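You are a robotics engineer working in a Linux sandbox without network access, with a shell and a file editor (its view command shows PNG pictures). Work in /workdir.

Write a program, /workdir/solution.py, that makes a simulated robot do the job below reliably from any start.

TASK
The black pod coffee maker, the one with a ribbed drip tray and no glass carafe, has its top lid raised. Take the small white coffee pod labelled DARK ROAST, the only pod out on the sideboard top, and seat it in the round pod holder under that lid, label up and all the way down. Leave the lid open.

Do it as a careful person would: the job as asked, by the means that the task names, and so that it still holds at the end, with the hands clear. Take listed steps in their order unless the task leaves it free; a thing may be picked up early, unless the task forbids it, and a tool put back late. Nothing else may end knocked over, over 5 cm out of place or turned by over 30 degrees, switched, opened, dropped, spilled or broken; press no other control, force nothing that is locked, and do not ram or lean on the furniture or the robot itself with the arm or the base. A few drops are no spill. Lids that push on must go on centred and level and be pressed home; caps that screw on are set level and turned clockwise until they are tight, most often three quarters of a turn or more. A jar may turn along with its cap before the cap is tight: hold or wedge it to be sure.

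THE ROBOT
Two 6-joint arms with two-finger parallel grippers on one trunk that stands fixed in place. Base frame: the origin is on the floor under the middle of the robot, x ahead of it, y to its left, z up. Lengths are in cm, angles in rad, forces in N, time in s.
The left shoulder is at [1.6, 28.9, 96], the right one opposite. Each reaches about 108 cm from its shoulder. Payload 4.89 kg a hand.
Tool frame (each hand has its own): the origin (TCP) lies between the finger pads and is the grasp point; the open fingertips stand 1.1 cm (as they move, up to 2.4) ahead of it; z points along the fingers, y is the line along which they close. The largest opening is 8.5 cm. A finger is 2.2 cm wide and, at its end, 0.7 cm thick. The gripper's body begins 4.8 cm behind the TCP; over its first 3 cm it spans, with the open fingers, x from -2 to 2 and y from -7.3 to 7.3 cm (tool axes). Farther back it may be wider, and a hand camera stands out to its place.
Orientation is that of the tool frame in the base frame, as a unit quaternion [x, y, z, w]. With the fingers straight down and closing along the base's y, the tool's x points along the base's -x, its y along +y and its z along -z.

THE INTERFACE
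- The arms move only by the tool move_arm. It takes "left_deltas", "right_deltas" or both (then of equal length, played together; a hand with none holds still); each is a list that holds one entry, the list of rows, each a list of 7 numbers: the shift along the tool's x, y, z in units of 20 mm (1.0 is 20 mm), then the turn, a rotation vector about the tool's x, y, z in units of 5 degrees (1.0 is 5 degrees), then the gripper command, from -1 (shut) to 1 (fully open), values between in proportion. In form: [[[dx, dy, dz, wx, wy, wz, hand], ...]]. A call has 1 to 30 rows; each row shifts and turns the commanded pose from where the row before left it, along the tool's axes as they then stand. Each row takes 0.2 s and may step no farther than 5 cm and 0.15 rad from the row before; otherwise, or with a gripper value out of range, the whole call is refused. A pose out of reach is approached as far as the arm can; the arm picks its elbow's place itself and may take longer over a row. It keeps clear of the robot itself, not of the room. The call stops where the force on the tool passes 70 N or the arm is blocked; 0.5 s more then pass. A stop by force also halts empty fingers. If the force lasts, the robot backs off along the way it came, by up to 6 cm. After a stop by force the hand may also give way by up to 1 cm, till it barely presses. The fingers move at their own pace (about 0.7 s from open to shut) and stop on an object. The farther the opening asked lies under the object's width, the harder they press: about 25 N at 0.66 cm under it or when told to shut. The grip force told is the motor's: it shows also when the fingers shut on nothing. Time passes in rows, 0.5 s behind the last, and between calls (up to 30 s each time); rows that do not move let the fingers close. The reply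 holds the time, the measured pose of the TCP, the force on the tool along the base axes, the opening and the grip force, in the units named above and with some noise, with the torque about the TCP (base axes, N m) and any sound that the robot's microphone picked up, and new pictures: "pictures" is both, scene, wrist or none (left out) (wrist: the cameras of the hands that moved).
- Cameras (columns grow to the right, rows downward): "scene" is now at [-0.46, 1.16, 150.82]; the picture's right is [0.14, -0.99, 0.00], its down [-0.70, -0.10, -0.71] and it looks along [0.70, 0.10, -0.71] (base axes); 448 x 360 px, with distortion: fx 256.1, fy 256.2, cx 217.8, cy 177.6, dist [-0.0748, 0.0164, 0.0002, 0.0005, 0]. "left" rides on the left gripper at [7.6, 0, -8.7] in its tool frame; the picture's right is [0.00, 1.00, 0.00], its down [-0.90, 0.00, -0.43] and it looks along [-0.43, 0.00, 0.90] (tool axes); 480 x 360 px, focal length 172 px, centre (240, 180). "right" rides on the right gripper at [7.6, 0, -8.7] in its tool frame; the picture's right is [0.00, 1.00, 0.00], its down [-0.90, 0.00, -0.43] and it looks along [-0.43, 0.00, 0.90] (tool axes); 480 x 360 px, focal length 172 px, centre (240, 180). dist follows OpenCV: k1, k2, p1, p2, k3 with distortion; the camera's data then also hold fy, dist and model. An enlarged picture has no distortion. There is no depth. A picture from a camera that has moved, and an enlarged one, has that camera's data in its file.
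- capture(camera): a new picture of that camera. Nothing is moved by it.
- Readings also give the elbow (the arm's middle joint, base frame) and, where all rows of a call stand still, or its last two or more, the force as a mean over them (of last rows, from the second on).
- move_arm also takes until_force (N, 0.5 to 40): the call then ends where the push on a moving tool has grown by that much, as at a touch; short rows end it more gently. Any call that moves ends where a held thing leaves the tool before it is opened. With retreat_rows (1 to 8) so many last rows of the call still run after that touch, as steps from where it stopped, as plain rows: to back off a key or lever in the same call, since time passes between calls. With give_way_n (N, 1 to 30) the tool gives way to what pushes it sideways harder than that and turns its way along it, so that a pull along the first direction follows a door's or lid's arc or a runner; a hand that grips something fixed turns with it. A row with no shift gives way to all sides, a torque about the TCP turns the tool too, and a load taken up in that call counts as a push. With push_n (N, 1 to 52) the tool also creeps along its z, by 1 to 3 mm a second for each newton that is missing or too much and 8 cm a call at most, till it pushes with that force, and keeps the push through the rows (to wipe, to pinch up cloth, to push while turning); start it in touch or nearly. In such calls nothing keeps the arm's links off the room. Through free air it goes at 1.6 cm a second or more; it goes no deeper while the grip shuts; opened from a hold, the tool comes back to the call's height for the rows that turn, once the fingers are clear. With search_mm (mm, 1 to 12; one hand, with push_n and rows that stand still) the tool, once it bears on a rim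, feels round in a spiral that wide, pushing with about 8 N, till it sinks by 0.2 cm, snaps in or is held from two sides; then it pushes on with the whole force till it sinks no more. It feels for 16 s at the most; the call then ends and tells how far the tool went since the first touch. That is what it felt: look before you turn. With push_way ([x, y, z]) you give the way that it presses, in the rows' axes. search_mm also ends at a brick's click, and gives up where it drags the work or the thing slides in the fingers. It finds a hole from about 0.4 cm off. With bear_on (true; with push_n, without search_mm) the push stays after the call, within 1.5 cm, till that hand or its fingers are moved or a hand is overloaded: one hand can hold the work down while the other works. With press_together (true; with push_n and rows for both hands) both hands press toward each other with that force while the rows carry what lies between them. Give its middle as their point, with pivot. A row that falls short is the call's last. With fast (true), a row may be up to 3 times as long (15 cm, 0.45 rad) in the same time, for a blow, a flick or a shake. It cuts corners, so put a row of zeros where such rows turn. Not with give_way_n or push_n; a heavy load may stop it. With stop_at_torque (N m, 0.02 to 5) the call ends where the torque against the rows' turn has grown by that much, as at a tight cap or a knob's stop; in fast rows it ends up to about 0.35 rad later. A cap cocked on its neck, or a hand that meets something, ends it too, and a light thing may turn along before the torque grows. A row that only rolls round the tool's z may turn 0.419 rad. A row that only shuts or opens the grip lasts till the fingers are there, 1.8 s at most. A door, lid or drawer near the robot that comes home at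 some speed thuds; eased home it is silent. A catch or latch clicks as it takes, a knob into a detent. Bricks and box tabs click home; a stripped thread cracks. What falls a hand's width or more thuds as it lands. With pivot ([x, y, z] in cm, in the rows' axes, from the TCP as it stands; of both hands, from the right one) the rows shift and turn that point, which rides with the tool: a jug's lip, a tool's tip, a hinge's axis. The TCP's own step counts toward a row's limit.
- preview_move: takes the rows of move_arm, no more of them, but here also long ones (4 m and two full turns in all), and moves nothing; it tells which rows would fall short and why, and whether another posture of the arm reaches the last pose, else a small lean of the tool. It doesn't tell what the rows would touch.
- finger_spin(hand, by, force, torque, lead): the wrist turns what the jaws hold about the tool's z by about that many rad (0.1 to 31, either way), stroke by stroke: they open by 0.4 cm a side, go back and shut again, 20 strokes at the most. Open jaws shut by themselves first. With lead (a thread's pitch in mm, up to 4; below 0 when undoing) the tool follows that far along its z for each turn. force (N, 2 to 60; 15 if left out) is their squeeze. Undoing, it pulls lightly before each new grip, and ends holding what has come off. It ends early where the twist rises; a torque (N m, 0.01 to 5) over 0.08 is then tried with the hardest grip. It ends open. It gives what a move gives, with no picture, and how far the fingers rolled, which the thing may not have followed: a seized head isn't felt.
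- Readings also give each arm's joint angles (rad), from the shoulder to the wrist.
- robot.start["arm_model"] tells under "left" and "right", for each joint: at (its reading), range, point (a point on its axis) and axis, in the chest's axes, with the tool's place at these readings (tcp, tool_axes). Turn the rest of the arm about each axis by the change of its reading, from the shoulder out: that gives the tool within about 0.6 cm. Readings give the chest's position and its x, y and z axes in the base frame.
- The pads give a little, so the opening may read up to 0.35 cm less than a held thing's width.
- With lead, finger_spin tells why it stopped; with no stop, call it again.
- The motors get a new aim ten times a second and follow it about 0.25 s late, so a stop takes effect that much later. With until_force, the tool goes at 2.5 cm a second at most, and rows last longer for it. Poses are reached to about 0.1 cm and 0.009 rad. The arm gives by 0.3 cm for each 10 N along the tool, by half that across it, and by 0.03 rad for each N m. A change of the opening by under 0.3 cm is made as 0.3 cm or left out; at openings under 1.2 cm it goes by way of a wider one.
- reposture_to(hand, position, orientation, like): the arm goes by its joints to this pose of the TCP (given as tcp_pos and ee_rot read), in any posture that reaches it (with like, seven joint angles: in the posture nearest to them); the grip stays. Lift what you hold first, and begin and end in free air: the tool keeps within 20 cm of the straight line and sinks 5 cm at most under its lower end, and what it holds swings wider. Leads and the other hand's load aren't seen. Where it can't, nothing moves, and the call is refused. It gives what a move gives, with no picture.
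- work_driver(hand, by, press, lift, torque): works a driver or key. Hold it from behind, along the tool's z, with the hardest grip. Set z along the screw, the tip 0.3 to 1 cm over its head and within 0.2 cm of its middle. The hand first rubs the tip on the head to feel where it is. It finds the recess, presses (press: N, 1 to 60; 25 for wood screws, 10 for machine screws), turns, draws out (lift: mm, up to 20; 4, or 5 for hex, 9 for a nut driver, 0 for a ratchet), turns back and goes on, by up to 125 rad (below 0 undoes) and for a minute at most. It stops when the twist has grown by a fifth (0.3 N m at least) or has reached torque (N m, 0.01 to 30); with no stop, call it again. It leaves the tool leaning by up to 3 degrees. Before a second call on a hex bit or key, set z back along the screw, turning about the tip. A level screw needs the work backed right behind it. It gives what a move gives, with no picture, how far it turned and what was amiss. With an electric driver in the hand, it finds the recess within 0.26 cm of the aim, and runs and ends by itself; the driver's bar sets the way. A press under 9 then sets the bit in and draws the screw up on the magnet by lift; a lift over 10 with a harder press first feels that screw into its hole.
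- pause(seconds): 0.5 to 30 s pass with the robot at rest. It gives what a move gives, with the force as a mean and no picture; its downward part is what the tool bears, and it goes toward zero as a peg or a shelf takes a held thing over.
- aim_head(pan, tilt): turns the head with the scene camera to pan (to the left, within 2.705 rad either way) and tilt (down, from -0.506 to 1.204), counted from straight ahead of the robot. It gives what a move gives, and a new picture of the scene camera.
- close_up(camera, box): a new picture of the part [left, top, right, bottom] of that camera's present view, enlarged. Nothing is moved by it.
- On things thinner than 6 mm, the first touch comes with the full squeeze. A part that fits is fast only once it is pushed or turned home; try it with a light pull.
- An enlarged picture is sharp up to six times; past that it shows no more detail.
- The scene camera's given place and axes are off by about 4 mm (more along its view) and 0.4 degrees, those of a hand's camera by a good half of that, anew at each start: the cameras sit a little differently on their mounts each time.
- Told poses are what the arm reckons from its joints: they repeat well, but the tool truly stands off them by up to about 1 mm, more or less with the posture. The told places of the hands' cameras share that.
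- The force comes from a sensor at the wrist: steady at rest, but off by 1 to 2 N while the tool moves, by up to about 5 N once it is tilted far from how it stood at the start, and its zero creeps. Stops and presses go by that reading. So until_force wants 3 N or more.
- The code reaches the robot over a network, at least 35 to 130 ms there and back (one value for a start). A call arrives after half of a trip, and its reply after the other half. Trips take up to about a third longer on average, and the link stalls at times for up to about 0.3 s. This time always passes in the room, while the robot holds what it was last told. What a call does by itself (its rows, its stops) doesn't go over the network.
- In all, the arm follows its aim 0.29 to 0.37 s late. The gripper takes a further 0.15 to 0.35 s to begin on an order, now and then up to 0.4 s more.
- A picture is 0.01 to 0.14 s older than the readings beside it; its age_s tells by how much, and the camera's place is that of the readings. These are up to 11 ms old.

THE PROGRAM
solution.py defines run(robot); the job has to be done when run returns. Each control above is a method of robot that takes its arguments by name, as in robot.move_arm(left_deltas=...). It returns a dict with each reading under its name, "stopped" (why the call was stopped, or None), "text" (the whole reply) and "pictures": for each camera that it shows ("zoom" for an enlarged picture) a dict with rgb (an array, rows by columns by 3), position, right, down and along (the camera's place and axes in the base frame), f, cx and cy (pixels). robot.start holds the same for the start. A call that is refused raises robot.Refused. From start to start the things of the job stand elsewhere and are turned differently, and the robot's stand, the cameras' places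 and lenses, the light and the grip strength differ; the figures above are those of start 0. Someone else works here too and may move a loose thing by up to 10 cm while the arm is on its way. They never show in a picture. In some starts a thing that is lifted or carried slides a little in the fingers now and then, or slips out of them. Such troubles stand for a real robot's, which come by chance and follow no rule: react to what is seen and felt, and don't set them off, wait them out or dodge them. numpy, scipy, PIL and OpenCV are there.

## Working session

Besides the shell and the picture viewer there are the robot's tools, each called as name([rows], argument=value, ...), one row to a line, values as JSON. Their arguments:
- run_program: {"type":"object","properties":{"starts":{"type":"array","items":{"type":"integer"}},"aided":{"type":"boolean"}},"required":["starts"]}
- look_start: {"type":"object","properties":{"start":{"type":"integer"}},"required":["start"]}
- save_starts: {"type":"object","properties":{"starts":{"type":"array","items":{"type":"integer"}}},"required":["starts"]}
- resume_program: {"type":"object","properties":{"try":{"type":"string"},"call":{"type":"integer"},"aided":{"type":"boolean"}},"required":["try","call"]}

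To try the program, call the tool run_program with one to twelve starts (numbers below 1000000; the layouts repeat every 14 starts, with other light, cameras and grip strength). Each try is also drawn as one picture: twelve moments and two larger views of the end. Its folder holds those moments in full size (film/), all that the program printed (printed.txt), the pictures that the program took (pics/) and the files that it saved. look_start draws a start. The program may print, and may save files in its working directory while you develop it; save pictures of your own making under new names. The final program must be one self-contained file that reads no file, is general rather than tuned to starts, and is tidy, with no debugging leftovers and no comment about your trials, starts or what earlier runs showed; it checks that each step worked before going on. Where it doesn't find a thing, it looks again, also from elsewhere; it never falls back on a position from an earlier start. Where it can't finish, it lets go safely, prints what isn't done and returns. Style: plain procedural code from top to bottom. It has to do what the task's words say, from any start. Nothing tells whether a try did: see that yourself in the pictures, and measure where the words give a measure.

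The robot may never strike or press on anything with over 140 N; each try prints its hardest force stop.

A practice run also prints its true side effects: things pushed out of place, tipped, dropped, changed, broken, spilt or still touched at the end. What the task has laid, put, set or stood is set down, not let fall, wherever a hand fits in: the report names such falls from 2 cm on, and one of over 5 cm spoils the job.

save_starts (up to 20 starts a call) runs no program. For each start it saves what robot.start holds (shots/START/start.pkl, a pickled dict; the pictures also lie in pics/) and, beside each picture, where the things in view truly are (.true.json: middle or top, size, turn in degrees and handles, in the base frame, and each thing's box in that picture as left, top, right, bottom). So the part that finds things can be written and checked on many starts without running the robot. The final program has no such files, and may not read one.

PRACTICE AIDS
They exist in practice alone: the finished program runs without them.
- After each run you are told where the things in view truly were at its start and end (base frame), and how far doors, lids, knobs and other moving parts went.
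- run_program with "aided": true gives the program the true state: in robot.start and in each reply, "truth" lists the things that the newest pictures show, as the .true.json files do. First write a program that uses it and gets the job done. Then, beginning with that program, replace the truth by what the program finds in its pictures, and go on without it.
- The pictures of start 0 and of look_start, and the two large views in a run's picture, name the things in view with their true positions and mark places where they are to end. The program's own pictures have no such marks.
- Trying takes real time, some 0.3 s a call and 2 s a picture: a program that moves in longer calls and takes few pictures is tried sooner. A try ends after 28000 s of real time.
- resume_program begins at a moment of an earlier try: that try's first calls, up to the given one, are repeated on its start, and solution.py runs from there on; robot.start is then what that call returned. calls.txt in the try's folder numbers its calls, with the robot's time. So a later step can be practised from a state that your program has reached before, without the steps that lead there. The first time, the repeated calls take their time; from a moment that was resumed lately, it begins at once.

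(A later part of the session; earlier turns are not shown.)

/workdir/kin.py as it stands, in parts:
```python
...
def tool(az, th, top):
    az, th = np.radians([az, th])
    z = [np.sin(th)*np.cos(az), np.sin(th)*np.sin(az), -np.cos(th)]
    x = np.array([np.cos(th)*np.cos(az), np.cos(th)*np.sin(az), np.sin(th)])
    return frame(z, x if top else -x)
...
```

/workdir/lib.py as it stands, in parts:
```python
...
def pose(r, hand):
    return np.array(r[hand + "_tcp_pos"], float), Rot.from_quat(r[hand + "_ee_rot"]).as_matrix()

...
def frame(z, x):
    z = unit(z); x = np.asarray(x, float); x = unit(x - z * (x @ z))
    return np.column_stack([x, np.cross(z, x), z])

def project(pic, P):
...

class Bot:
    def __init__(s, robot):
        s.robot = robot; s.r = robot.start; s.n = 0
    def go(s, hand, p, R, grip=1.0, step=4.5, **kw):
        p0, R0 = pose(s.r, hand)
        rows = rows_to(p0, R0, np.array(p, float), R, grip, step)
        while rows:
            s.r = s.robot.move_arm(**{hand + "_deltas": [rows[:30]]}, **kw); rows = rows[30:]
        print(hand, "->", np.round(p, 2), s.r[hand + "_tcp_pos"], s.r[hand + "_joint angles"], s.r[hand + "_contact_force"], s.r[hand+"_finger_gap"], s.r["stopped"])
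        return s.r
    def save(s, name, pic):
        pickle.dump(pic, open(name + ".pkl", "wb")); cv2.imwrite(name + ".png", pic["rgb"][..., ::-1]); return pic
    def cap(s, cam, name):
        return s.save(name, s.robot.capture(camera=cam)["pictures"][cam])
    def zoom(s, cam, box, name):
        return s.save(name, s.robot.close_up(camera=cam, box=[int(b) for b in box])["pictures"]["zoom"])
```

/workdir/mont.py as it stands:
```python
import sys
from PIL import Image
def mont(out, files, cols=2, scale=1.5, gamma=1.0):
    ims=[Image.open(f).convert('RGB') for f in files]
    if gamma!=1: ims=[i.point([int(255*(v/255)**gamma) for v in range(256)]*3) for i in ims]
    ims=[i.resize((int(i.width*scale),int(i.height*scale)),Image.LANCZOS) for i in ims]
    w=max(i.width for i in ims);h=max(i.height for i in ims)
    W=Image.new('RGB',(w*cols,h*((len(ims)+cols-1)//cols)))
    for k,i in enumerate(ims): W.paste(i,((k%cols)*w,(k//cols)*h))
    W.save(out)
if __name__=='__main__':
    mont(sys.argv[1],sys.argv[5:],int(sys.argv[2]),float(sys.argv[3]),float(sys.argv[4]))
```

run_program(starts=[11], aided=true)

```text
start 11: the program ran to its end; ended at 22 s after 20 calls; force stops 0; side effects: none; picture: runs/007_start11/film.png
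truly, at the start (base frame, cm): coffee pod middle [72.9, -22.0, 72.2], turned -171.0 degrees; microwave start button middle [64.7, 59.5, 120.8], slid to -0.0 (shut 0.0, open 0.2); microwave time dial middle [63.8, 61.7, 131.4], turned to 0.0 degrees (shut 0.0, open 330.0); cup size dial middle [66.6, 39.0, 91.0], turned to 0.0 degrees (shut 0.0, open 100.0); microwave stop button middle [64.7, 63.9, 120.8], slid to -0.0 (shut 0.0, open 0.2); coffee jar lid middle [70.5, -3.5, 86.6], turned -90.0 degrees; pod coffee maker lid middle [91.5, 27.0, 112.9], turned to 100.0 degrees (shut 0.0, open 100.0)
truly, at the end (base frame, cm): coffee pod middle [72.9, -22.0, 72.2], turned -171.0 degrees; coffee jar lid middle [70.5, -3.5, 86.6], turned -90.0 degrees; spice jar cap middle [69.0, -15.0, 79.3], turned -90.0 degrees; spice jar middle [69.0, -15.0, 74.9], turned -90.0 degrees; instant coffee jar middle [70.5, -3.5, 78.9], turned -90.0 degrees; brew switch middle [79.8, -17.5, 80.5], turned to -0.0 degrees (shut 0.0, open 50.0); drip coffee maker middle [90.0, -9.0, 90.0], turned -90.0 degrees; frother lid middle [72.0, 12.5, 86.6], turned -90.0 degrees; toaster oven door middle [71.7, -44.6, 86.9], turned to -0.0 degrees (shut 0.0, open 88.0); filter basket middle [88.2, -2.8, 94.6], slid to 0.0 (shut 0.0, open 11.5); frother jug middle [71.2, 10.3, 79.5], turned -110.0 degrees; microwave start button middle [64.7, 59.5, 120.8], slid to -0.0 (shut 0.0, open 0.2); froth button middle [66.3, 12.5, 72.0], slid to -0.0 (shut 0.0, open 0.2); coffee carafe middle [87.4, -1.8, 81.7], turned -115.0 degrees; microwave time dial middle [63.8, 61.7, 131.4], turned to 0.0 degrees (shut 0.0, open 330.0); microwave stop button middle [64.7, 63.9, 120.8], slid to -0.0 (shut 0.0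, open 0.2)
truly, parts that move: microwave start button slides from 0 (shut) to 2 (open) mm: -0 at the start, -0 to -0 on the way, -0 at the end; microwave time dial turns from 0 (shut) to 330 (open) degrees: 0 at the start, 0 to 0 on the way, 0 at the end; cup size dial turns from 0 (shut) to 100 (open) degrees: 0 at the start, 0 to 0 on the way, 0 at the end; microwave stop button slides from 0 (shut) to 2 (open) mm: -0 at the start, -0 to -0 on the way, -0 at the end; pod coffee maker lid turns from 0 (shut) to 100 (open) degrees: 100 at the start, 100 to 100 on the way, 100 at the end; toaster oven door turns from 0 (shut) to 88 (open) degrees: -0 at the start, -0 to -0 on the way, -0 at the end; filter basket slides from 0 (shut) to 115 (open) mm: 0 at the start, 0 to 0 on the way, 0 at the end; brew switch turns from 0 (shut) to 50 (open) degrees: -0 at the start, -0 to -0 on the way, -0 at the end
 [0.091, -0.147, 0.0, 2.079, 1.927, 1.574, -1.569] [0.3, 0.0, 0.2] 8.51 None
right -> [ 50 -25 100] [49.98, -24.95, 99.96] [0.175, -0.117, 0.0, 2.18, 2.368, 1.747, -2.641] [0.4, -0.2, -0.2] 8.51 None
right -> [ 50 -25  95] [49.94, -24.81, 97.28] [0.086, -0.11, 0.0, 2.498, 3.074, 1.571, -3.06] [0.4, 0.1, 0.6] 8.51 None
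right -> [ 60 -25  88] [50.23, -24.7, 96.96] [0.087, -0.089, 0.0, 2.499, 3.105, 1.573, -3.058] [0.5, 0.0, 0.0] 8.51 None
right -> [ 63 -22  80] [50.86, -24.35, 96.14] [0.089, -0.044, 0.0, 2.499, 3.161, 1.562, -3.058] [0.1, 0.0, 0.2] 8.51 None
right -> [ 60 -40  80] [51.01, -24.52, 95.88] [0.084, -0.03, 0.0, 2.506, 3.19, 1.56, -3.063] [0.4, 0.0, 0.5] 8.51 None
right -> [62 -8 92] [53.2, -20.98, 95.11] [0.157, 0.096, 0.0, 2.452, 3.306, 1.573, -3.061] [0.8, 0.0, 0.2] 8.51 None
right -> [ 68  20 108] [55.12, -15.11, 96.87] [0.257, 0.152, 0.0, 2.342, 3.286, 1.566, -3.06] [0.6, 0.2, 0.1] 8.51 None
name=coffee pod centre=[72.9, -22.0, 72.2] size=[5.0, 5.0, 4.4] foot_top_z=[70.0, 74.4]
name=spice jar cap centre=[69.0, -15.0, 79.3] size=[4.0, 4.0, 1.7] foot_top_z=[78.4, 80.1]
name=coffee jar lid centre=[70.5, -3.5, 86.6] size=[7.7, 7.6, 3.0] foot_top_z=[85.1, 88.1]
name=toaster oven door centre=[71.7, -44.6, 86.9] handles=[[67.3, -44.2, 98.9]] pivot=[71.7, -48.5, 72.2]
name=spice jar centre=[69.0, -15.0, 74.9] size=[4.4, 4.4, 9.8] foot_top_z=[70.0, 79.8]
name=brew switch centre=[79.8, -17.5, 80.5] handles=[[79.2, -17.5, 80.2]] pivot=[81.0, -17.5, 81.0]
name=instant coffee jar centre=[70.5, -3.5, 78.9] size=[9.0, 9.0, 17.8] foot_top_z=[70.0, 87.8]
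name=microwave start button centre=[64.7, 59.5, 120.8] handles=[[64.5, 59.5, 120.8]]
name=microwave time dial centre=[63.8, 61.7, 131.4] handles=[[63.5, 61.7, 131.4]] pivot=[64.9, 61.7, 131.4]
name=microwave stop button centre=[64.7, 63.9, 120.8] handles=[[64.5, 63.9, 120.8]]
name=drip coffee maker centre=[90.0, -9.0, 90.0] size=[30.0, 19.0, 40.0] foot_top_z=[70.0, 110.0]
name=glass baking dish centre=[84.0, -48.0, 103.0] size=[26.0, 18.0, 4.0] foot_top_z=[101.0, 105.0]
name=filter basket centre=[88.2, -2.8, 94.6] handles=[[79.9, -2.8, 95.3]]
name=frother lid centre=[72.0, 12.5, 86.6] size=[9.0, 9.0, 3.7] foot_top_z=[84.8, 88.5] handles=[[72.0, 12.5, 88.0]]
name=frother jug centre=[71.2, 10.3, 79.5] size=[13.2, 8.6, 11.5] foot_top_z=[73.8, 85.3]
name=coffee carafe centre=[87.4, -1.8, 81.7] size=[12.8, 17.1, 15.1] foot_top_z=[74.2, 89.3]
name=froth button centre=[66.3, 12.5, 72.0] handles=[[66.1, 12.5, 72.0]]
```

```bash
cd /workdir; cat > solution.py <<'EOF'
import sys; sys.path.insert(0, "/workdir")
from lib import *
from kin import tool
TH = 57
def g(w): return w/4.25-1
def run(robot):
    b = Bot(robot)
    D = frame([0,0,-1],[-1,0,0])
    def truth(r, name):
        for t in r.get("truth", []):
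            if t["name"] == name: return t
    def pod(tag, cam="right"):
        r = robot.capture(camera=cam); b.save(tag, r["pictures"][cam])
        t = truth(r, "coffee pod")
        print(tag, t and (t["centre"], t["tilt"], t["yaw"]), "tcp", b.r["right_tcp_pos"], "t", b.r["time_s"])
        return t and np.array(t["centre"])
    b.go("left", [30, 45, 120], D)
    b.go("right", [35,-40,110], D)
    r = robot.aim_head(pan=0.1, tilt=0.65)
    H = np.array(truth(r, "pod holder")["top"]); print("holder", H)
    P = pod("p0", "scene")
    b.go("right", P+[-14,0,18], tool(0,25,False)); P = pod("p1")
    for k in range(3):
        rel = P - H + [75,27,97.2]
        az = 12 if rel[1] > -26 and rel[0] > 68 else 0
        R = tool(az, TH, False)
        G = P + [0,0,2.2-0.35] - R[:,2]*1.0 + R[:,0]*0.0
        b.go("right", G - 9*R[:,2], R, grip=g(6.6)); P2 = pod("p2")
        if np.linalg.norm(P2-P) < 0.3: break
        P = P2
    b.go("right", G, R, grip=g(6.6), until_force=8); pod("p3")
    b.r = robot.move_arm(right_deltas=[[[0,0,0,0,0,0,-1]]]); print(b.r["right_finger_gap"], b.r["right_finger_force"]); pod("p4")
    b.go("right", G+[0,0,3], R, grip=-1); pod("p5")
    b.go("right", [H[0]-8, G[1], 90], R, grip=-1); pod("p6")
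    b.go("right", [H[0]-8, H[1]-48, 90], R, grip=-1); pod("p7")
    R2 = tool(45, TH, False)
    b.go("right", [H[0]-10, H[1]-40, 108], tool(20,TH,False), grip=-1); pod("p8")
    b.go("right", [H[0]-8, H[1]-10, 108], R2, grip=-1); P = pod("p9")
    if b.r["right_finger_gap"] < 3: 
        pod("lost", "scene"); return
    p,_ = pose(b.r, "right")
    off = p - P
    b.go("right", H + [0,0,4.2+1+2.2] + off, R2, grip=-1); P = pod("p10")
    p,_ = pose(b.r, "right")
    off = p - P
    b.go("right", H + [0,0,2.2] + off, R2, grip=-1, until_force=4); P = pod("p11")
    b.r = robot.move_arm(right_deltas=[[[0,0,0,0,0,0,g(6.4)]]]); pod("p12")
    p,_ = pose(b.r, "right")
    b.go("right", p - 6*R2[:,2]+[0,0,3], R2, grip=g(6.4)); pod("p13")
    b.go("right", [45,-15,110], tool(20,40,False)); pod("p14", "scene")
EOF
```

```text
(no output)
```

run_program(starts=[3], aided=true)

```text
start 3: the program crashed; ended at 5 s after 3 calls; force stops 0; side effects: none; picture: runs/008_start3/film.png
truly, at the start (base frame, cm): coffee pod middle [66.8, -25.3, 72.2], turned 101.0 degrees; microwave start button middle [64.7, 59.4, 120.8], slid to -0.0 (shut 0.0, open 0.2); cup size dial middle [66.6, 39.0, 91.0], turned to 0.0 degrees (shut 0.0, open 100.0); microwave time dial middle [63.8, 61.6, 131.4], turned to 0.0 degrees (shut 0.0, open 330.0); microwave stop button middle [64.7, 63.8, 120.8], slid to -0.0 (shut 0.0, open 0.2); pod coffee maker lid middle [91.5, 27.0, 112.9], turned to 100.0 degrees (shut 0.0, open 100.0); toaster oven door middle [71.7, -44.6, 86.9], turned to -0.0 degrees (shut 0.0, open 88.0); coffee jar lid middle [70.5, -3.5, 86.6], turned -90.0 degrees; glass baking dish middle [84.0, -48.0, 103.0], turned -90.0 degrees; frother lid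 middle [72.0, 12.5, 86.6], turned -90.0 degrees; brew button middle [67.6, 39.0, 83.0], slid to -0.0 (shut 0.0, open 0.2)
truly, at the end (base frame, cm): coffee pod middle [66.8, -25.3, 72.2], turned 101.0 degrees; microwave start button middle [64.7, 59.4, 120.8], slid to -0.0 (shut 0.0, open 0.2); microwave time dial middle [63.8, 61.6, 131.4], turned to 0.0 degrees (shut 0.0, open 330.0); microwave stop button middle [64.7, 63.8, 120.8], slid to -0.0 (shut 0.0, open 0.2); toaster oven door middle [71.7, -44.6, 86.9], turned to -0.0 degrees (shut 0.0, open 88.0)
truly, parts that move: microwave start button slides from 0 (shut) to 2 (open) mm: -0 at the start, -0 to -0 on the way, -0 at the end; cup size dial turns from 0 (shut) to 100 (open) degrees: 0 at the start, 0 to 0 on the way, 0 at the end; microwave time dial turns from 0 (shut) to 330 (open) degrees: 0 at the start, 0 to 0 on the way, 0 at the end; microwave stop button slides from 0 (shut) to 2 (open) mm: -0 at the start, -0 to -0 on the way, -0 at the end; pod coffee maker lid turns from 0 (shut) to 100 (open) degrees: 100 at the start, 100 to 100 on the way, 100 at the end; toaster oven door turns from 0 (shut) to 88 (open) degrees: -0 at the start, -0 to -0 on the way, -0 at the end; brew button slides from 0 (shut) to 2 (open) mm: -0 at the start, -0 to -0 on the way, -0 at the end
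left -> [ 30  45 120] [30.0, 44.92, 119.98] [-0.712, -0.665, 0.0, 1.85, 1.185, 1.566, -0.714] [0.4, -0.2, 0.0] 8.53 None
right -> [ 35 -40 110] [35.01, -40.0, 109.94] [-0.412, -0.581, 0.0, 2.086, 1.504, 1.567, -0.412] [0.4, 0.2, 1.0] 8.53 None
Traceback (most recent call last):
  File "solution.py", line 20, in run
    H = np.array(truth(r, "pod holder")["top"]); print("holder", H)
                 ~~~~~~~~~~~~~~~~~~~~~~^^^^^^^
TypeError: 'NoneType' object is not subscriptable
```

```bash
cd /workdir; python3 - <<'EOF'
s=open('solution.py').read()
s=s.replace('''    H = np.array(truth(r, "pod holder")["top"]); print("holder", H)''','''    for nm, key, off in [("pod coffee maker lid","pivot",[-14,0,-5.3]),("cup size dial","pivot",[7.3,-12,6.2]),("pod coffee maker","centre",[-6.5,-4.5,11.5]),("coffee jar lid","centre",[4.5,30.5,10.6])]:
        if truth(r, nm): H = np.array(truth(r, nm)[key]) + off; break
    print("holder", H)''')
open('solution.py','w').write(s)
EOF
```

```text
(no output)
```

run_program(starts=[3], aided=true)

```text
start 3: the program crashed; ended at 5 s after 3 calls; force stops 0; side effects: none; picture: runs/009_start3/film.png
truly, at the start (base frame, cm): coffee pod middle [66.8, -25.3, 72.2], turned 101.0 degrees; microwave start button middle [64.7, 59.4, 120.8], slid to -0.0 (shut 0.0, open 0.2); cup size dial middle [66.6, 39.0, 91.0], turned to 0.0 degrees (shut 0.0, open 100.0); microwave time dial middle [63.8, 61.6, 131.4], turned to 0.0 degrees (shut 0.0, open 330.0); microwave stop button middle [64.7, 63.8, 120.8], slid to -0.0 (shut 0.0, open 0.2); pod coffee maker lid middle [91.5, 27.0, 112.9], turned to 100.0 degrees (shut 0.0, open 100.0); toaster oven door middle [71.7, -44.6, 86.9], turned to -0.0 degrees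 (shut 0.0, open 88.0); coffee jar lid middle [70.5, -3.5, 86.6], turned -90.0 degrees; glass baking dish middle [84.0, -48.0, 103.0], turned -90.0 degrees; frother lid middle [72.0, 12.5, 86.6], turned -90.0 degrees; brew button middle [67.6, 39.0, 83.0], slid to -0.0 (shut 0.0, open 0.2)
truly, at the end (base frame, cm): coffee pod middle [66.8, -25.3, 72.2], turned 101.0 degrees; microwave start button middle [64.7, 59.4, 120.8], slid to -0.0 (shut 0.0, open 0.2); microwave time dial middle [63.8, 61.6, 131.4], turned to 0.0 degrees (shut 0.0, open 330.0); microwave stop button middle [64.7, 63.8, 120.8], slid to -0.0 (shut 0.0, open 0.2); toaster oven door middle [71.7, -44.6, 86.9], turned to -0.0 degrees (shut 0.0, open 88.0)
truly, parts that move: microwave start button slides from 0 (shut) to 2 (open) mm: -0 at the start, -0 to -0 on the way, -0 at the end; cup size dial turns from 0 (shut) to 100 (open) degrees: 0 at the start, 0 to 0 on the way, 0 at the end; microwave time dial turns from 0 (shut) to 330 (open) degrees: 0 at the start, 0 to 0 on the way, 0 at the end; microwave stop button slides from 0 (shut) to 2 (open) mm: -0 at the start, -0 to -0 on the way, -0 at the end; pod coffee maker lid turns from 0 (shut) to 100 (open) degrees: 100 at the start, 100 to 100 on the way, 100 at the end; toaster oven door turns from 0 (shut) to 88 (open) degrees: -0 at the start, -0 to -0 on the way, -0 at the end; brew button slides from 0 (shut) to 2 (open) mm: -0 at the start, -0 to -0 on the way, -0 at the end
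left -> [ 30  45 120] [30.0, 44.92, 119.98] [-0.712, -0.665, 0.0, 1.85, 1.185, 1.566, -0.714] [0.4, -0.2, 0.0] 8.53 None
right -> [ 35 -40 110] [35.01, -40.0, 109.94] [-0.412, -0.581, 0.0, 2.086, 1.504, 1.567, -0.412] [0.4, 0.2, 1.0] 8.53 None
Traceback (most recent call last):
  File "solution.py", line 22, in run
    print("holder", H)
                    ^
UnboundLocalError: cannot access local variable 'H' where it is not associated with a value
```

```bash
cd /workdir; cat > dev.py <<'EOF'
import json, numpy as np
REF={"pod coffee maker lid":[91.5,27],"cup size dial":[66.6,39],"microwave start button":[64.7,59.4],"coffee jar lid":[70.5,-3.5],"glass baking dish":[84,-48],"frother lid":[72,12.5]}
POD={};HOLE={0:(80,32)}
for i in range(14):
    for c in ("scene","left","right"):
        for t in json.load(open(f"/workdir/shots/{i}/pics/000_{c}.true.json"))["things"]:
            if t["name"]=="coffee pod": POD[i]=np.array(t["centre"])
            if t["name"] in REF: HOLE[i]=tuple(np.round(np.array(t["centre"][:2])-REF[t["name"]]+[75,27]))
if __name__=="__main__":
    for i in range(14): print(i,POD[i],HOLE.get(i))
EOF
python3 dev.py; python3 mont.py tmp/a.png 2 1.5 0.7 shots/12/pics/000_scene.png shots/13/pics/000_scene.png
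python3 - <<'EOF'
import pickle,sys
sys.path.insert(0,'/workdir')
from lib import *
for i in (12,13):
    s=pickle.load(open(f'/workdir/shots/{i}/start.pkl','rb'))['pictures']['scene']
    im=s['rgb']; hsv=cv2.cvtColor(im,cv2.COLOR_RGB2HSV)
    m=((hsv[...,0]>22)&(hsv[...,0]<35)&(hsv[...,1]>130)&(hsv[...,2]>170)).astype(np.uint8)
    n,l,st,c=cv2.connectedComponentsWithStats(m); k=1+np.argmax(st[1:,4]); print(i,c[k])
    for dx in (-5,0,5):
        for dy in (-5,0,5): print(dx,dy,project(s,[70.5+dx,-3.5+dy,87.5]).round(),end=' ')
    print()
EOF
```

```text
0 [ 73.5 -30.1  72.2] (80, 32)
1 [ 66.7 -44.8  72.2] (np.float64(75.0), np.float64(22.0))
2 [ 64.9 -22.7  72.2] (np.float64(70.0), np.float64(27.0))
3 [ 66.8 -25.3  72.2] (np.float64(75.0), np.float64(27.0))
4 [ 62.3 -41.3  72.2] (np.float64(70.0), np.float64(27.0))
5 [ 67.9 -34.9  72.2] (np.float64(75.0), np.float64(22.0))
6 [ 70.9 -21.6  72.2] (np.float64(75.0), np.float64(27.0))
7 [ 70.5 -28.4  72.2] (np.float64(75.0), np.float64(22.0))
8 [ 67.1 -22.4  72.2] (np.float64(75.0), np.float64(32.0))
9 [ 71.7 -23.4  72.2] (np.float64(75.0), np.float64(27.0))
10 [ 62.  -29.5  72.2] (np.float64(70.0), np.float64(27.0))
11 [ 72.9 -22.   72.2] (np.float64(75.0), np.float64(27.0))
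12 [ 68.1 -35.   72.2] None
13 [ 73.  -43.1  72.2] None
12 [226.96428571 153.03571429]
-5 -5 [[229. 165.]] -5 0 [[217. 166.]] -5 5 [[204. 166.]] 0 -5 [[228. 157.]] 0 0 [[216. 157.]] 0 5 [[204. 158.]] 5 -5 [[227. 149.]] 5 0 [[215. 150.]] 5 5 [[204. 150.]] 
13 [191.63333333 136.36666667]
-5 -5 [[195. 155.]] -5 0 [[182. 157.]] -5 5 [[169. 159.]] 0 -5 [[193. 146.]] 0 0 [[180. 148.]] 0 5 [[168. 150.]] 5 -5 [[191. 138.]] 5 0 [[179. 140.]] 5 5 [[166. 142.]] 
```

```bash
cd /workdir; python3 - <<'EOF'
s=open('dev.py').read()
s=s.replace('HOLE={0:(80,32)}','HOLE={0:(80,32),12:(75,22),13:(80,22)}')
s=s.replace('if __name__','''def layout(start):
    for i in range(14):
        s=__import__("pickle").load(open(f"/workdir/shots/{i}/start.pkl","rb"))
        P=[t["centre"] for t in start["truth"] if t["name"]=="coffee pod"][0]
        if np.linalg.norm(POD[i]-P)<0.2: return i
if __name__''')
open('dev.py','w').write(s)
s=open('solution.py').read()
a=s.index('    for nm, key'); b=s.index('    print("holder"')
s=s[:a]+'    import dev; H = np.array(list(dev.HOLE[dev.layout(robot.start)])+[97.2])\n'+s[b:]
open('solution.py','w').write(s)
EOF
```

```text
(no output)
```

run_program(starts=[3], aided=true)

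```text
start 3: the program ran to its end; ended at 35 s after 32 calls; force stops 0; side effects: none; picture: runs/010_start3/film.png
truly, at the start (base frame, cm): coffee pod middle [66.8, -25.3, 72.2], turned 101.0 degrees; microwave start button middle [64.7, 59.4, 120.8], slid to -0.0 (shut 0.0, open 0.2); cup size dial middle [66.6, 39.0, 91.0], turned to 0.0 degrees (shut 0.0, open 100.0); microwave time dial middle [63.8, 61.6, 131.4], turned to 0.0 degrees (shut 0.0, open 330.0); microwave stop button middle [64.7, 63.8, 120.8], slid to -0.0 (shut 0.0, open 0.2); pod coffee maker lid middle [91.5, 27.0, 112.9], turned to 100.0 degrees (shut 0.0, open 100.0); toaster oven door middle [71.7, -44.6, 86.9], turned to -0.0 degrees (shut 0.0, open 88.0); coffee jar lid middle [70.5, -3.5, 86.6], turned -90.0 degrees; glass baking dish middle [84.0, -48.0, 103.0], turned -90.0 degrees; frother lid middle [72.0, 12.5, 86.6], turned -90.0 degrees; brew button middle [67.6, 39.0, 83.0], slid to -0.0 (shut 0.0, open 0.2)
truly, at the end (base frame, cm): coffee pod middle [74.9, 27.0, 99.4], turned 145.0 degrees; coffee jar lid middle [70.5, -3.5, 86.6], turned -90.0 degrees; microwave start button middle [64.7, 59.4, 120.8], slid to -0.0 (shut 0.0, open 0.2); spice jar cap middle [69.0, -15.0, 79.3], turned -90.0 degrees; microwave time dial middle [63.8, 61.6, 131.4], turned to 0.0 degrees (shut 0.0, open 330.0); microwave stop button middle [64.7, 63.8, 120.8], slid to -0.0 (shut 0.0, open 0.2); instant coffee jar middle [70.5, -3.5, 78.9], turned -90.0 degrees; spice jar middle [69.0, -15.0, 74.9], turned -90.0 degrees
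truly, parts that move: microwave start button slides from 0 (shut) to 2 (open) mm: -0 at the start, -0 to -0 on the way, -0 at the end; cup size dial turns from 0 (shut) to 100 (open) degrees: 0 at the start, 0 to 0 on the way, 0 at the end; microwave time dial turns from 0 (shut) to 330 (open) degrees: 0 at the start, 0 to 0 on the way, 0 at the end; microwave stop button slides from 0 (shut) to 2 (open) mm: -0 at the start, -0 to -0 on the way, -0 at the end; pod coffee maker lid turns from 0 (shut) to 100 (open) degrees: 100 at the start, 100 to 100 on the way, 100 at the end; toaster oven door turns from 0 (shut) to 88 (open) degrees: -0 at the start, -0 to -0 on the way, -0 at the end; brew button slides from 0 (shut) to 2 (open) mm: -0 at the start, -0 to -0 on the way, -0 at the end; brew switch turns from 0 (shut) to 50 (open) degrees: -0 at the start, -0 to -0 on the way, -0 at the end
 tcp [52.63, -25.27, 90.19] t 7.5
right -> [ 58.41 -25.3   79.5 ] [58.48, -25.35, 79.5] [0.098, 0.873, 0.0, 2.379, 4.243, 1.653, 0.054] [0.1, 0.7, -2.1] 6.62 None
p2 ([66.8, -25.3, 72.2], 0, 101.0) tcp [58.48, -25.35, 79.5] t 9.4
right -> [ 65.96 -25.3   74.59] [65.96, -25.35, 74.6] [0.08, 1.011, 0.0, 2.147, 4.15, 1.637, 0.045] [0.1, -0.2, -1.9] 6.59 None
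p3 ([66.8, -25.3, 72.2], 0, 101.0) tcp [65.96, -25.35, 74.6] t 13.8
4.97 33.6
p4 ([66.8, -25.2, 72.2], 0, 102.0) tcp [66.02, -25.34, 74.63] t 15.8
right -> [ 65.96 -25.3   77.59] [65.92, -25.24, 77.59] [0.084, 0.925, 0.0, 2.178, 4.098, 1.641, 0.047] [-0.5, 0.4, -1.9] 4.97 None
p5 ([66.7, -25.1, 75.2], 0, 102.0) tcp [65.92, -25.24, 77.59] t 16.9
right -> [ 67.  -25.3  90. ] [66.95, -25.28, 90.02] [0.084, 0.574, 0.0, 2.22, 3.789, 1.646, 0.04] [0.5, -0.1, -1.8] 4.97 None
p6 ([67.7, -25.2, 87.6], 1, 102.0) tcp [66.95, -25.28, 90.02] t 18.4
right -> [ 67. -21.  90.] [67.03, -20.91, 89.96] [0.182, 0.595, 0.0, 2.168, 3.751, 1.724, 0.101] [0.5, -0.1, -1.9] 4.97 None
p7 ([67.8, -20.8, 87.6], 0, 102.0) tcp [67.03, -20.91, 89.96] t 19.4
right -> [ 65. -13. 108.] [64.92, -13.14, 108.05] [0.206, 0.183, 0.0, 2.077, 3.25, 1.452, -0.08] [0.1, -0.5, -1.7] 4.97 None
p8 ([65.6, -12.8, 105.7], 0, 122.0) tcp [64.92, -13.14, 108.05] t 21.3
right -> [ 67.  17. 108.] [67.08, 17.03, 108.1] [0.553, 0.578, 0.0, 1.492, 3.058, 1.375, -0.126] [0.1, 0.2, -0.3] 4.97 None
p9 ([67.5, 17.7, 105.7], 0, 147.0) tcp [67.08, 17.03, 108.1] t 23.7
right -> [ 74.58  26.33 107.  ] [74.5, 26.33, 106.96] [0.607, 0.866, 0.0, 1.011, 2.866, 1.419, -0.098] [0.3, 0.1, -0.4] 4.97 None
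p10 ([75.0, 27.0, 104.5], 0, 147.0) tcp [74.5, 26.33, 106.96] t 25.1
right -> [ 74.5   26.33 101.86] [74.55, 26.34, 102.59] [0.609, 0.906, 0.0, 1.045, 2.932, 1.428, -0.094] [-0.6, 0.3, 0.3] 4.97 stopped in row 2 (right hand): the force on the tool changed by as much as was asked; the commanded pose now lies on the row's line, as far along as the tool got
p11 ([75.0, 27.0, 100.2], 1, 146.0) tcp [74.55, 26.34, 102.59] t 28.1
p12 ([75.0, 27.0, 99.4], 0, 145.0) tcp [74.6, 26.45, 102.87] t 29.6
right -> [ 71.04  22.89 109.14] [70.9, 22.77, 108.88] [0.595, 0.723, 0.0, 1.218, 2.925, 1.415, -0.101] [0.3, 0.1, -0.2] 6.44 None
p13 ([74.9, 27.0, 99.4], 0, 145.0) tcp [70.9, 22.77, 108.88] t 31.0
right -> [ 45 -15 110] [45.21, -15.05, 110.02] [0.298, -0.347, 0.0, 2.279, 2.63, 1.538, -0.042] [-0.1, -0.3, -0.3] 8.53 None
p14 ([74.9, 27.0, 99.4], 0, 145.0) tcp [45.21, -15.05, 110.02] t 34.3
```

```bash
cd /workdir; d=runs/010_start3; python3 mont.py tmp/a.png 3 1.0 0.8 $d/p1.png $d/p2.png $d/p3.png $d/p6.png $d/p9.png $d/p10.png $d/p11.png $d/p12.png $d/p13.png
```

```text
(no output)
```

View /workdir/tmp/a.png

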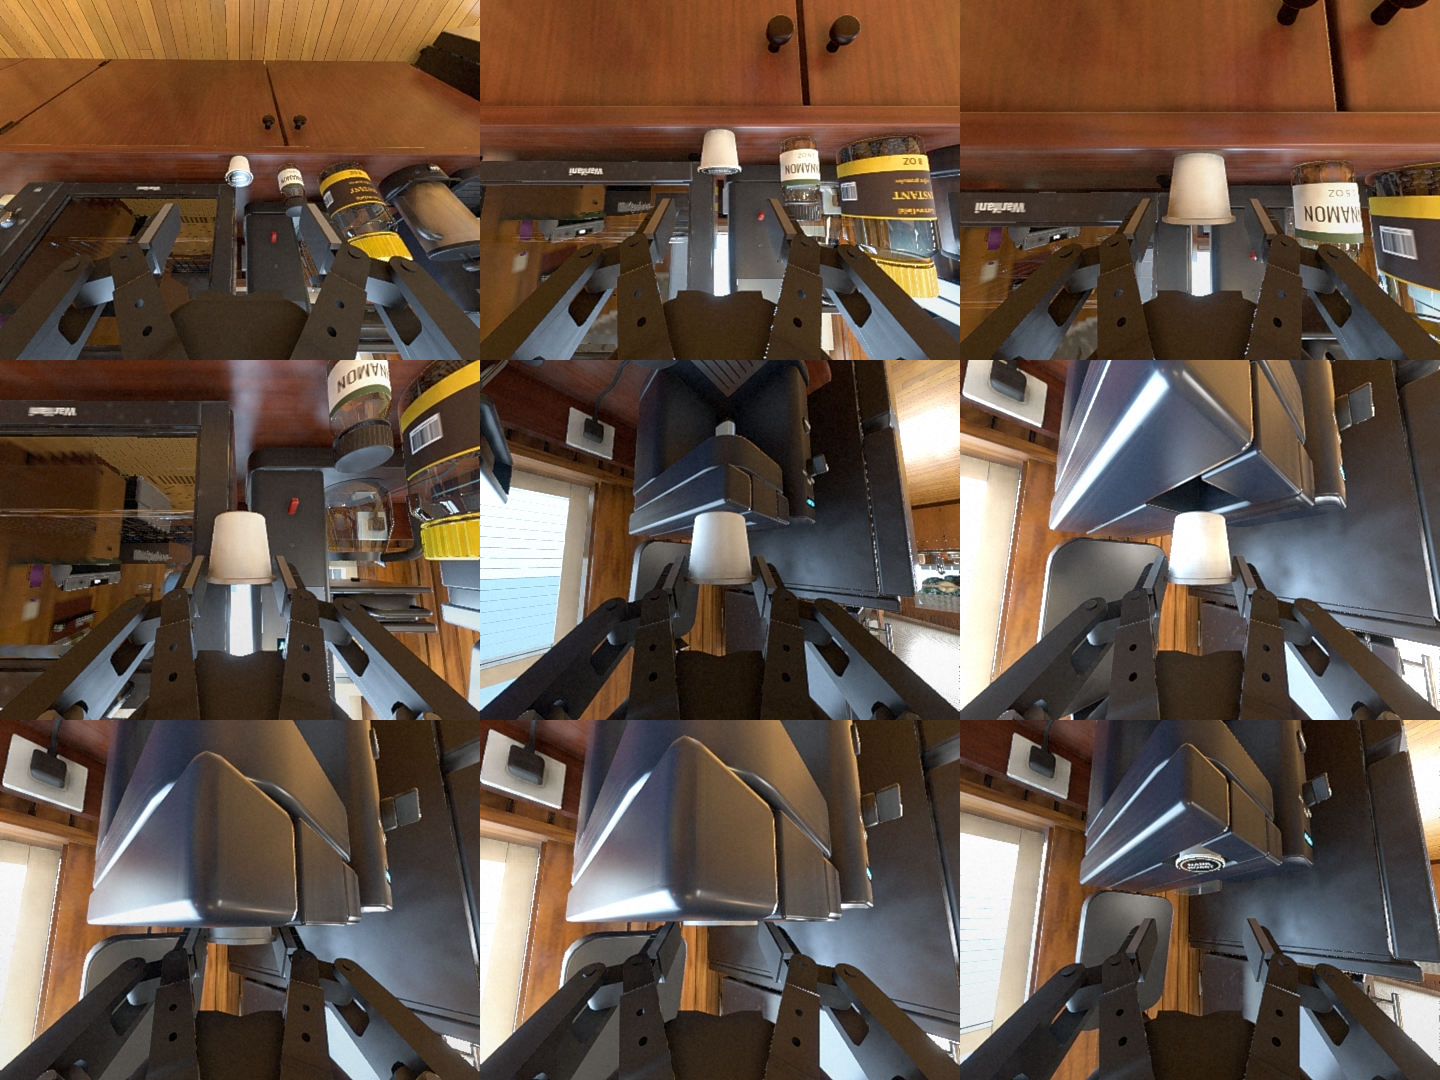

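```bash
cd /workdir; python3 - <<'EOF'
s=open('lib.py').read()
s=s.replace('        print(hand, "->"','        log(hand, "->"').replace('class Bot:','''def log(*a):
    print(*a, file=open("log.txt", "a"))

class Bot:''')
open('lib.py','w').write(s)
s=open('solution.py').read()
s=s.replace('print(tag, t and (t["centre"], t["tilt"], t["yaw"]), "tcp", b.r["right_tcp_pos"], "t", b.r["time_s"])','p,R=pose(b.r,"right"); log(tag, t and (t["centre"], t["tilt"], t["yaw"], "rel", (np.array(t["centre"])-p).round(1).tolist()), "gap", b.r["right_finger_gap"], "t", b.r["time_s"])')
s=s.replace('print("holder"','log("holder"').replace('print(b.r["right_finger_gap"]','log(b.r["right_finger_gap"]')
open('solution.py','w').write(s)
EOF
```

```text
(no output)
```

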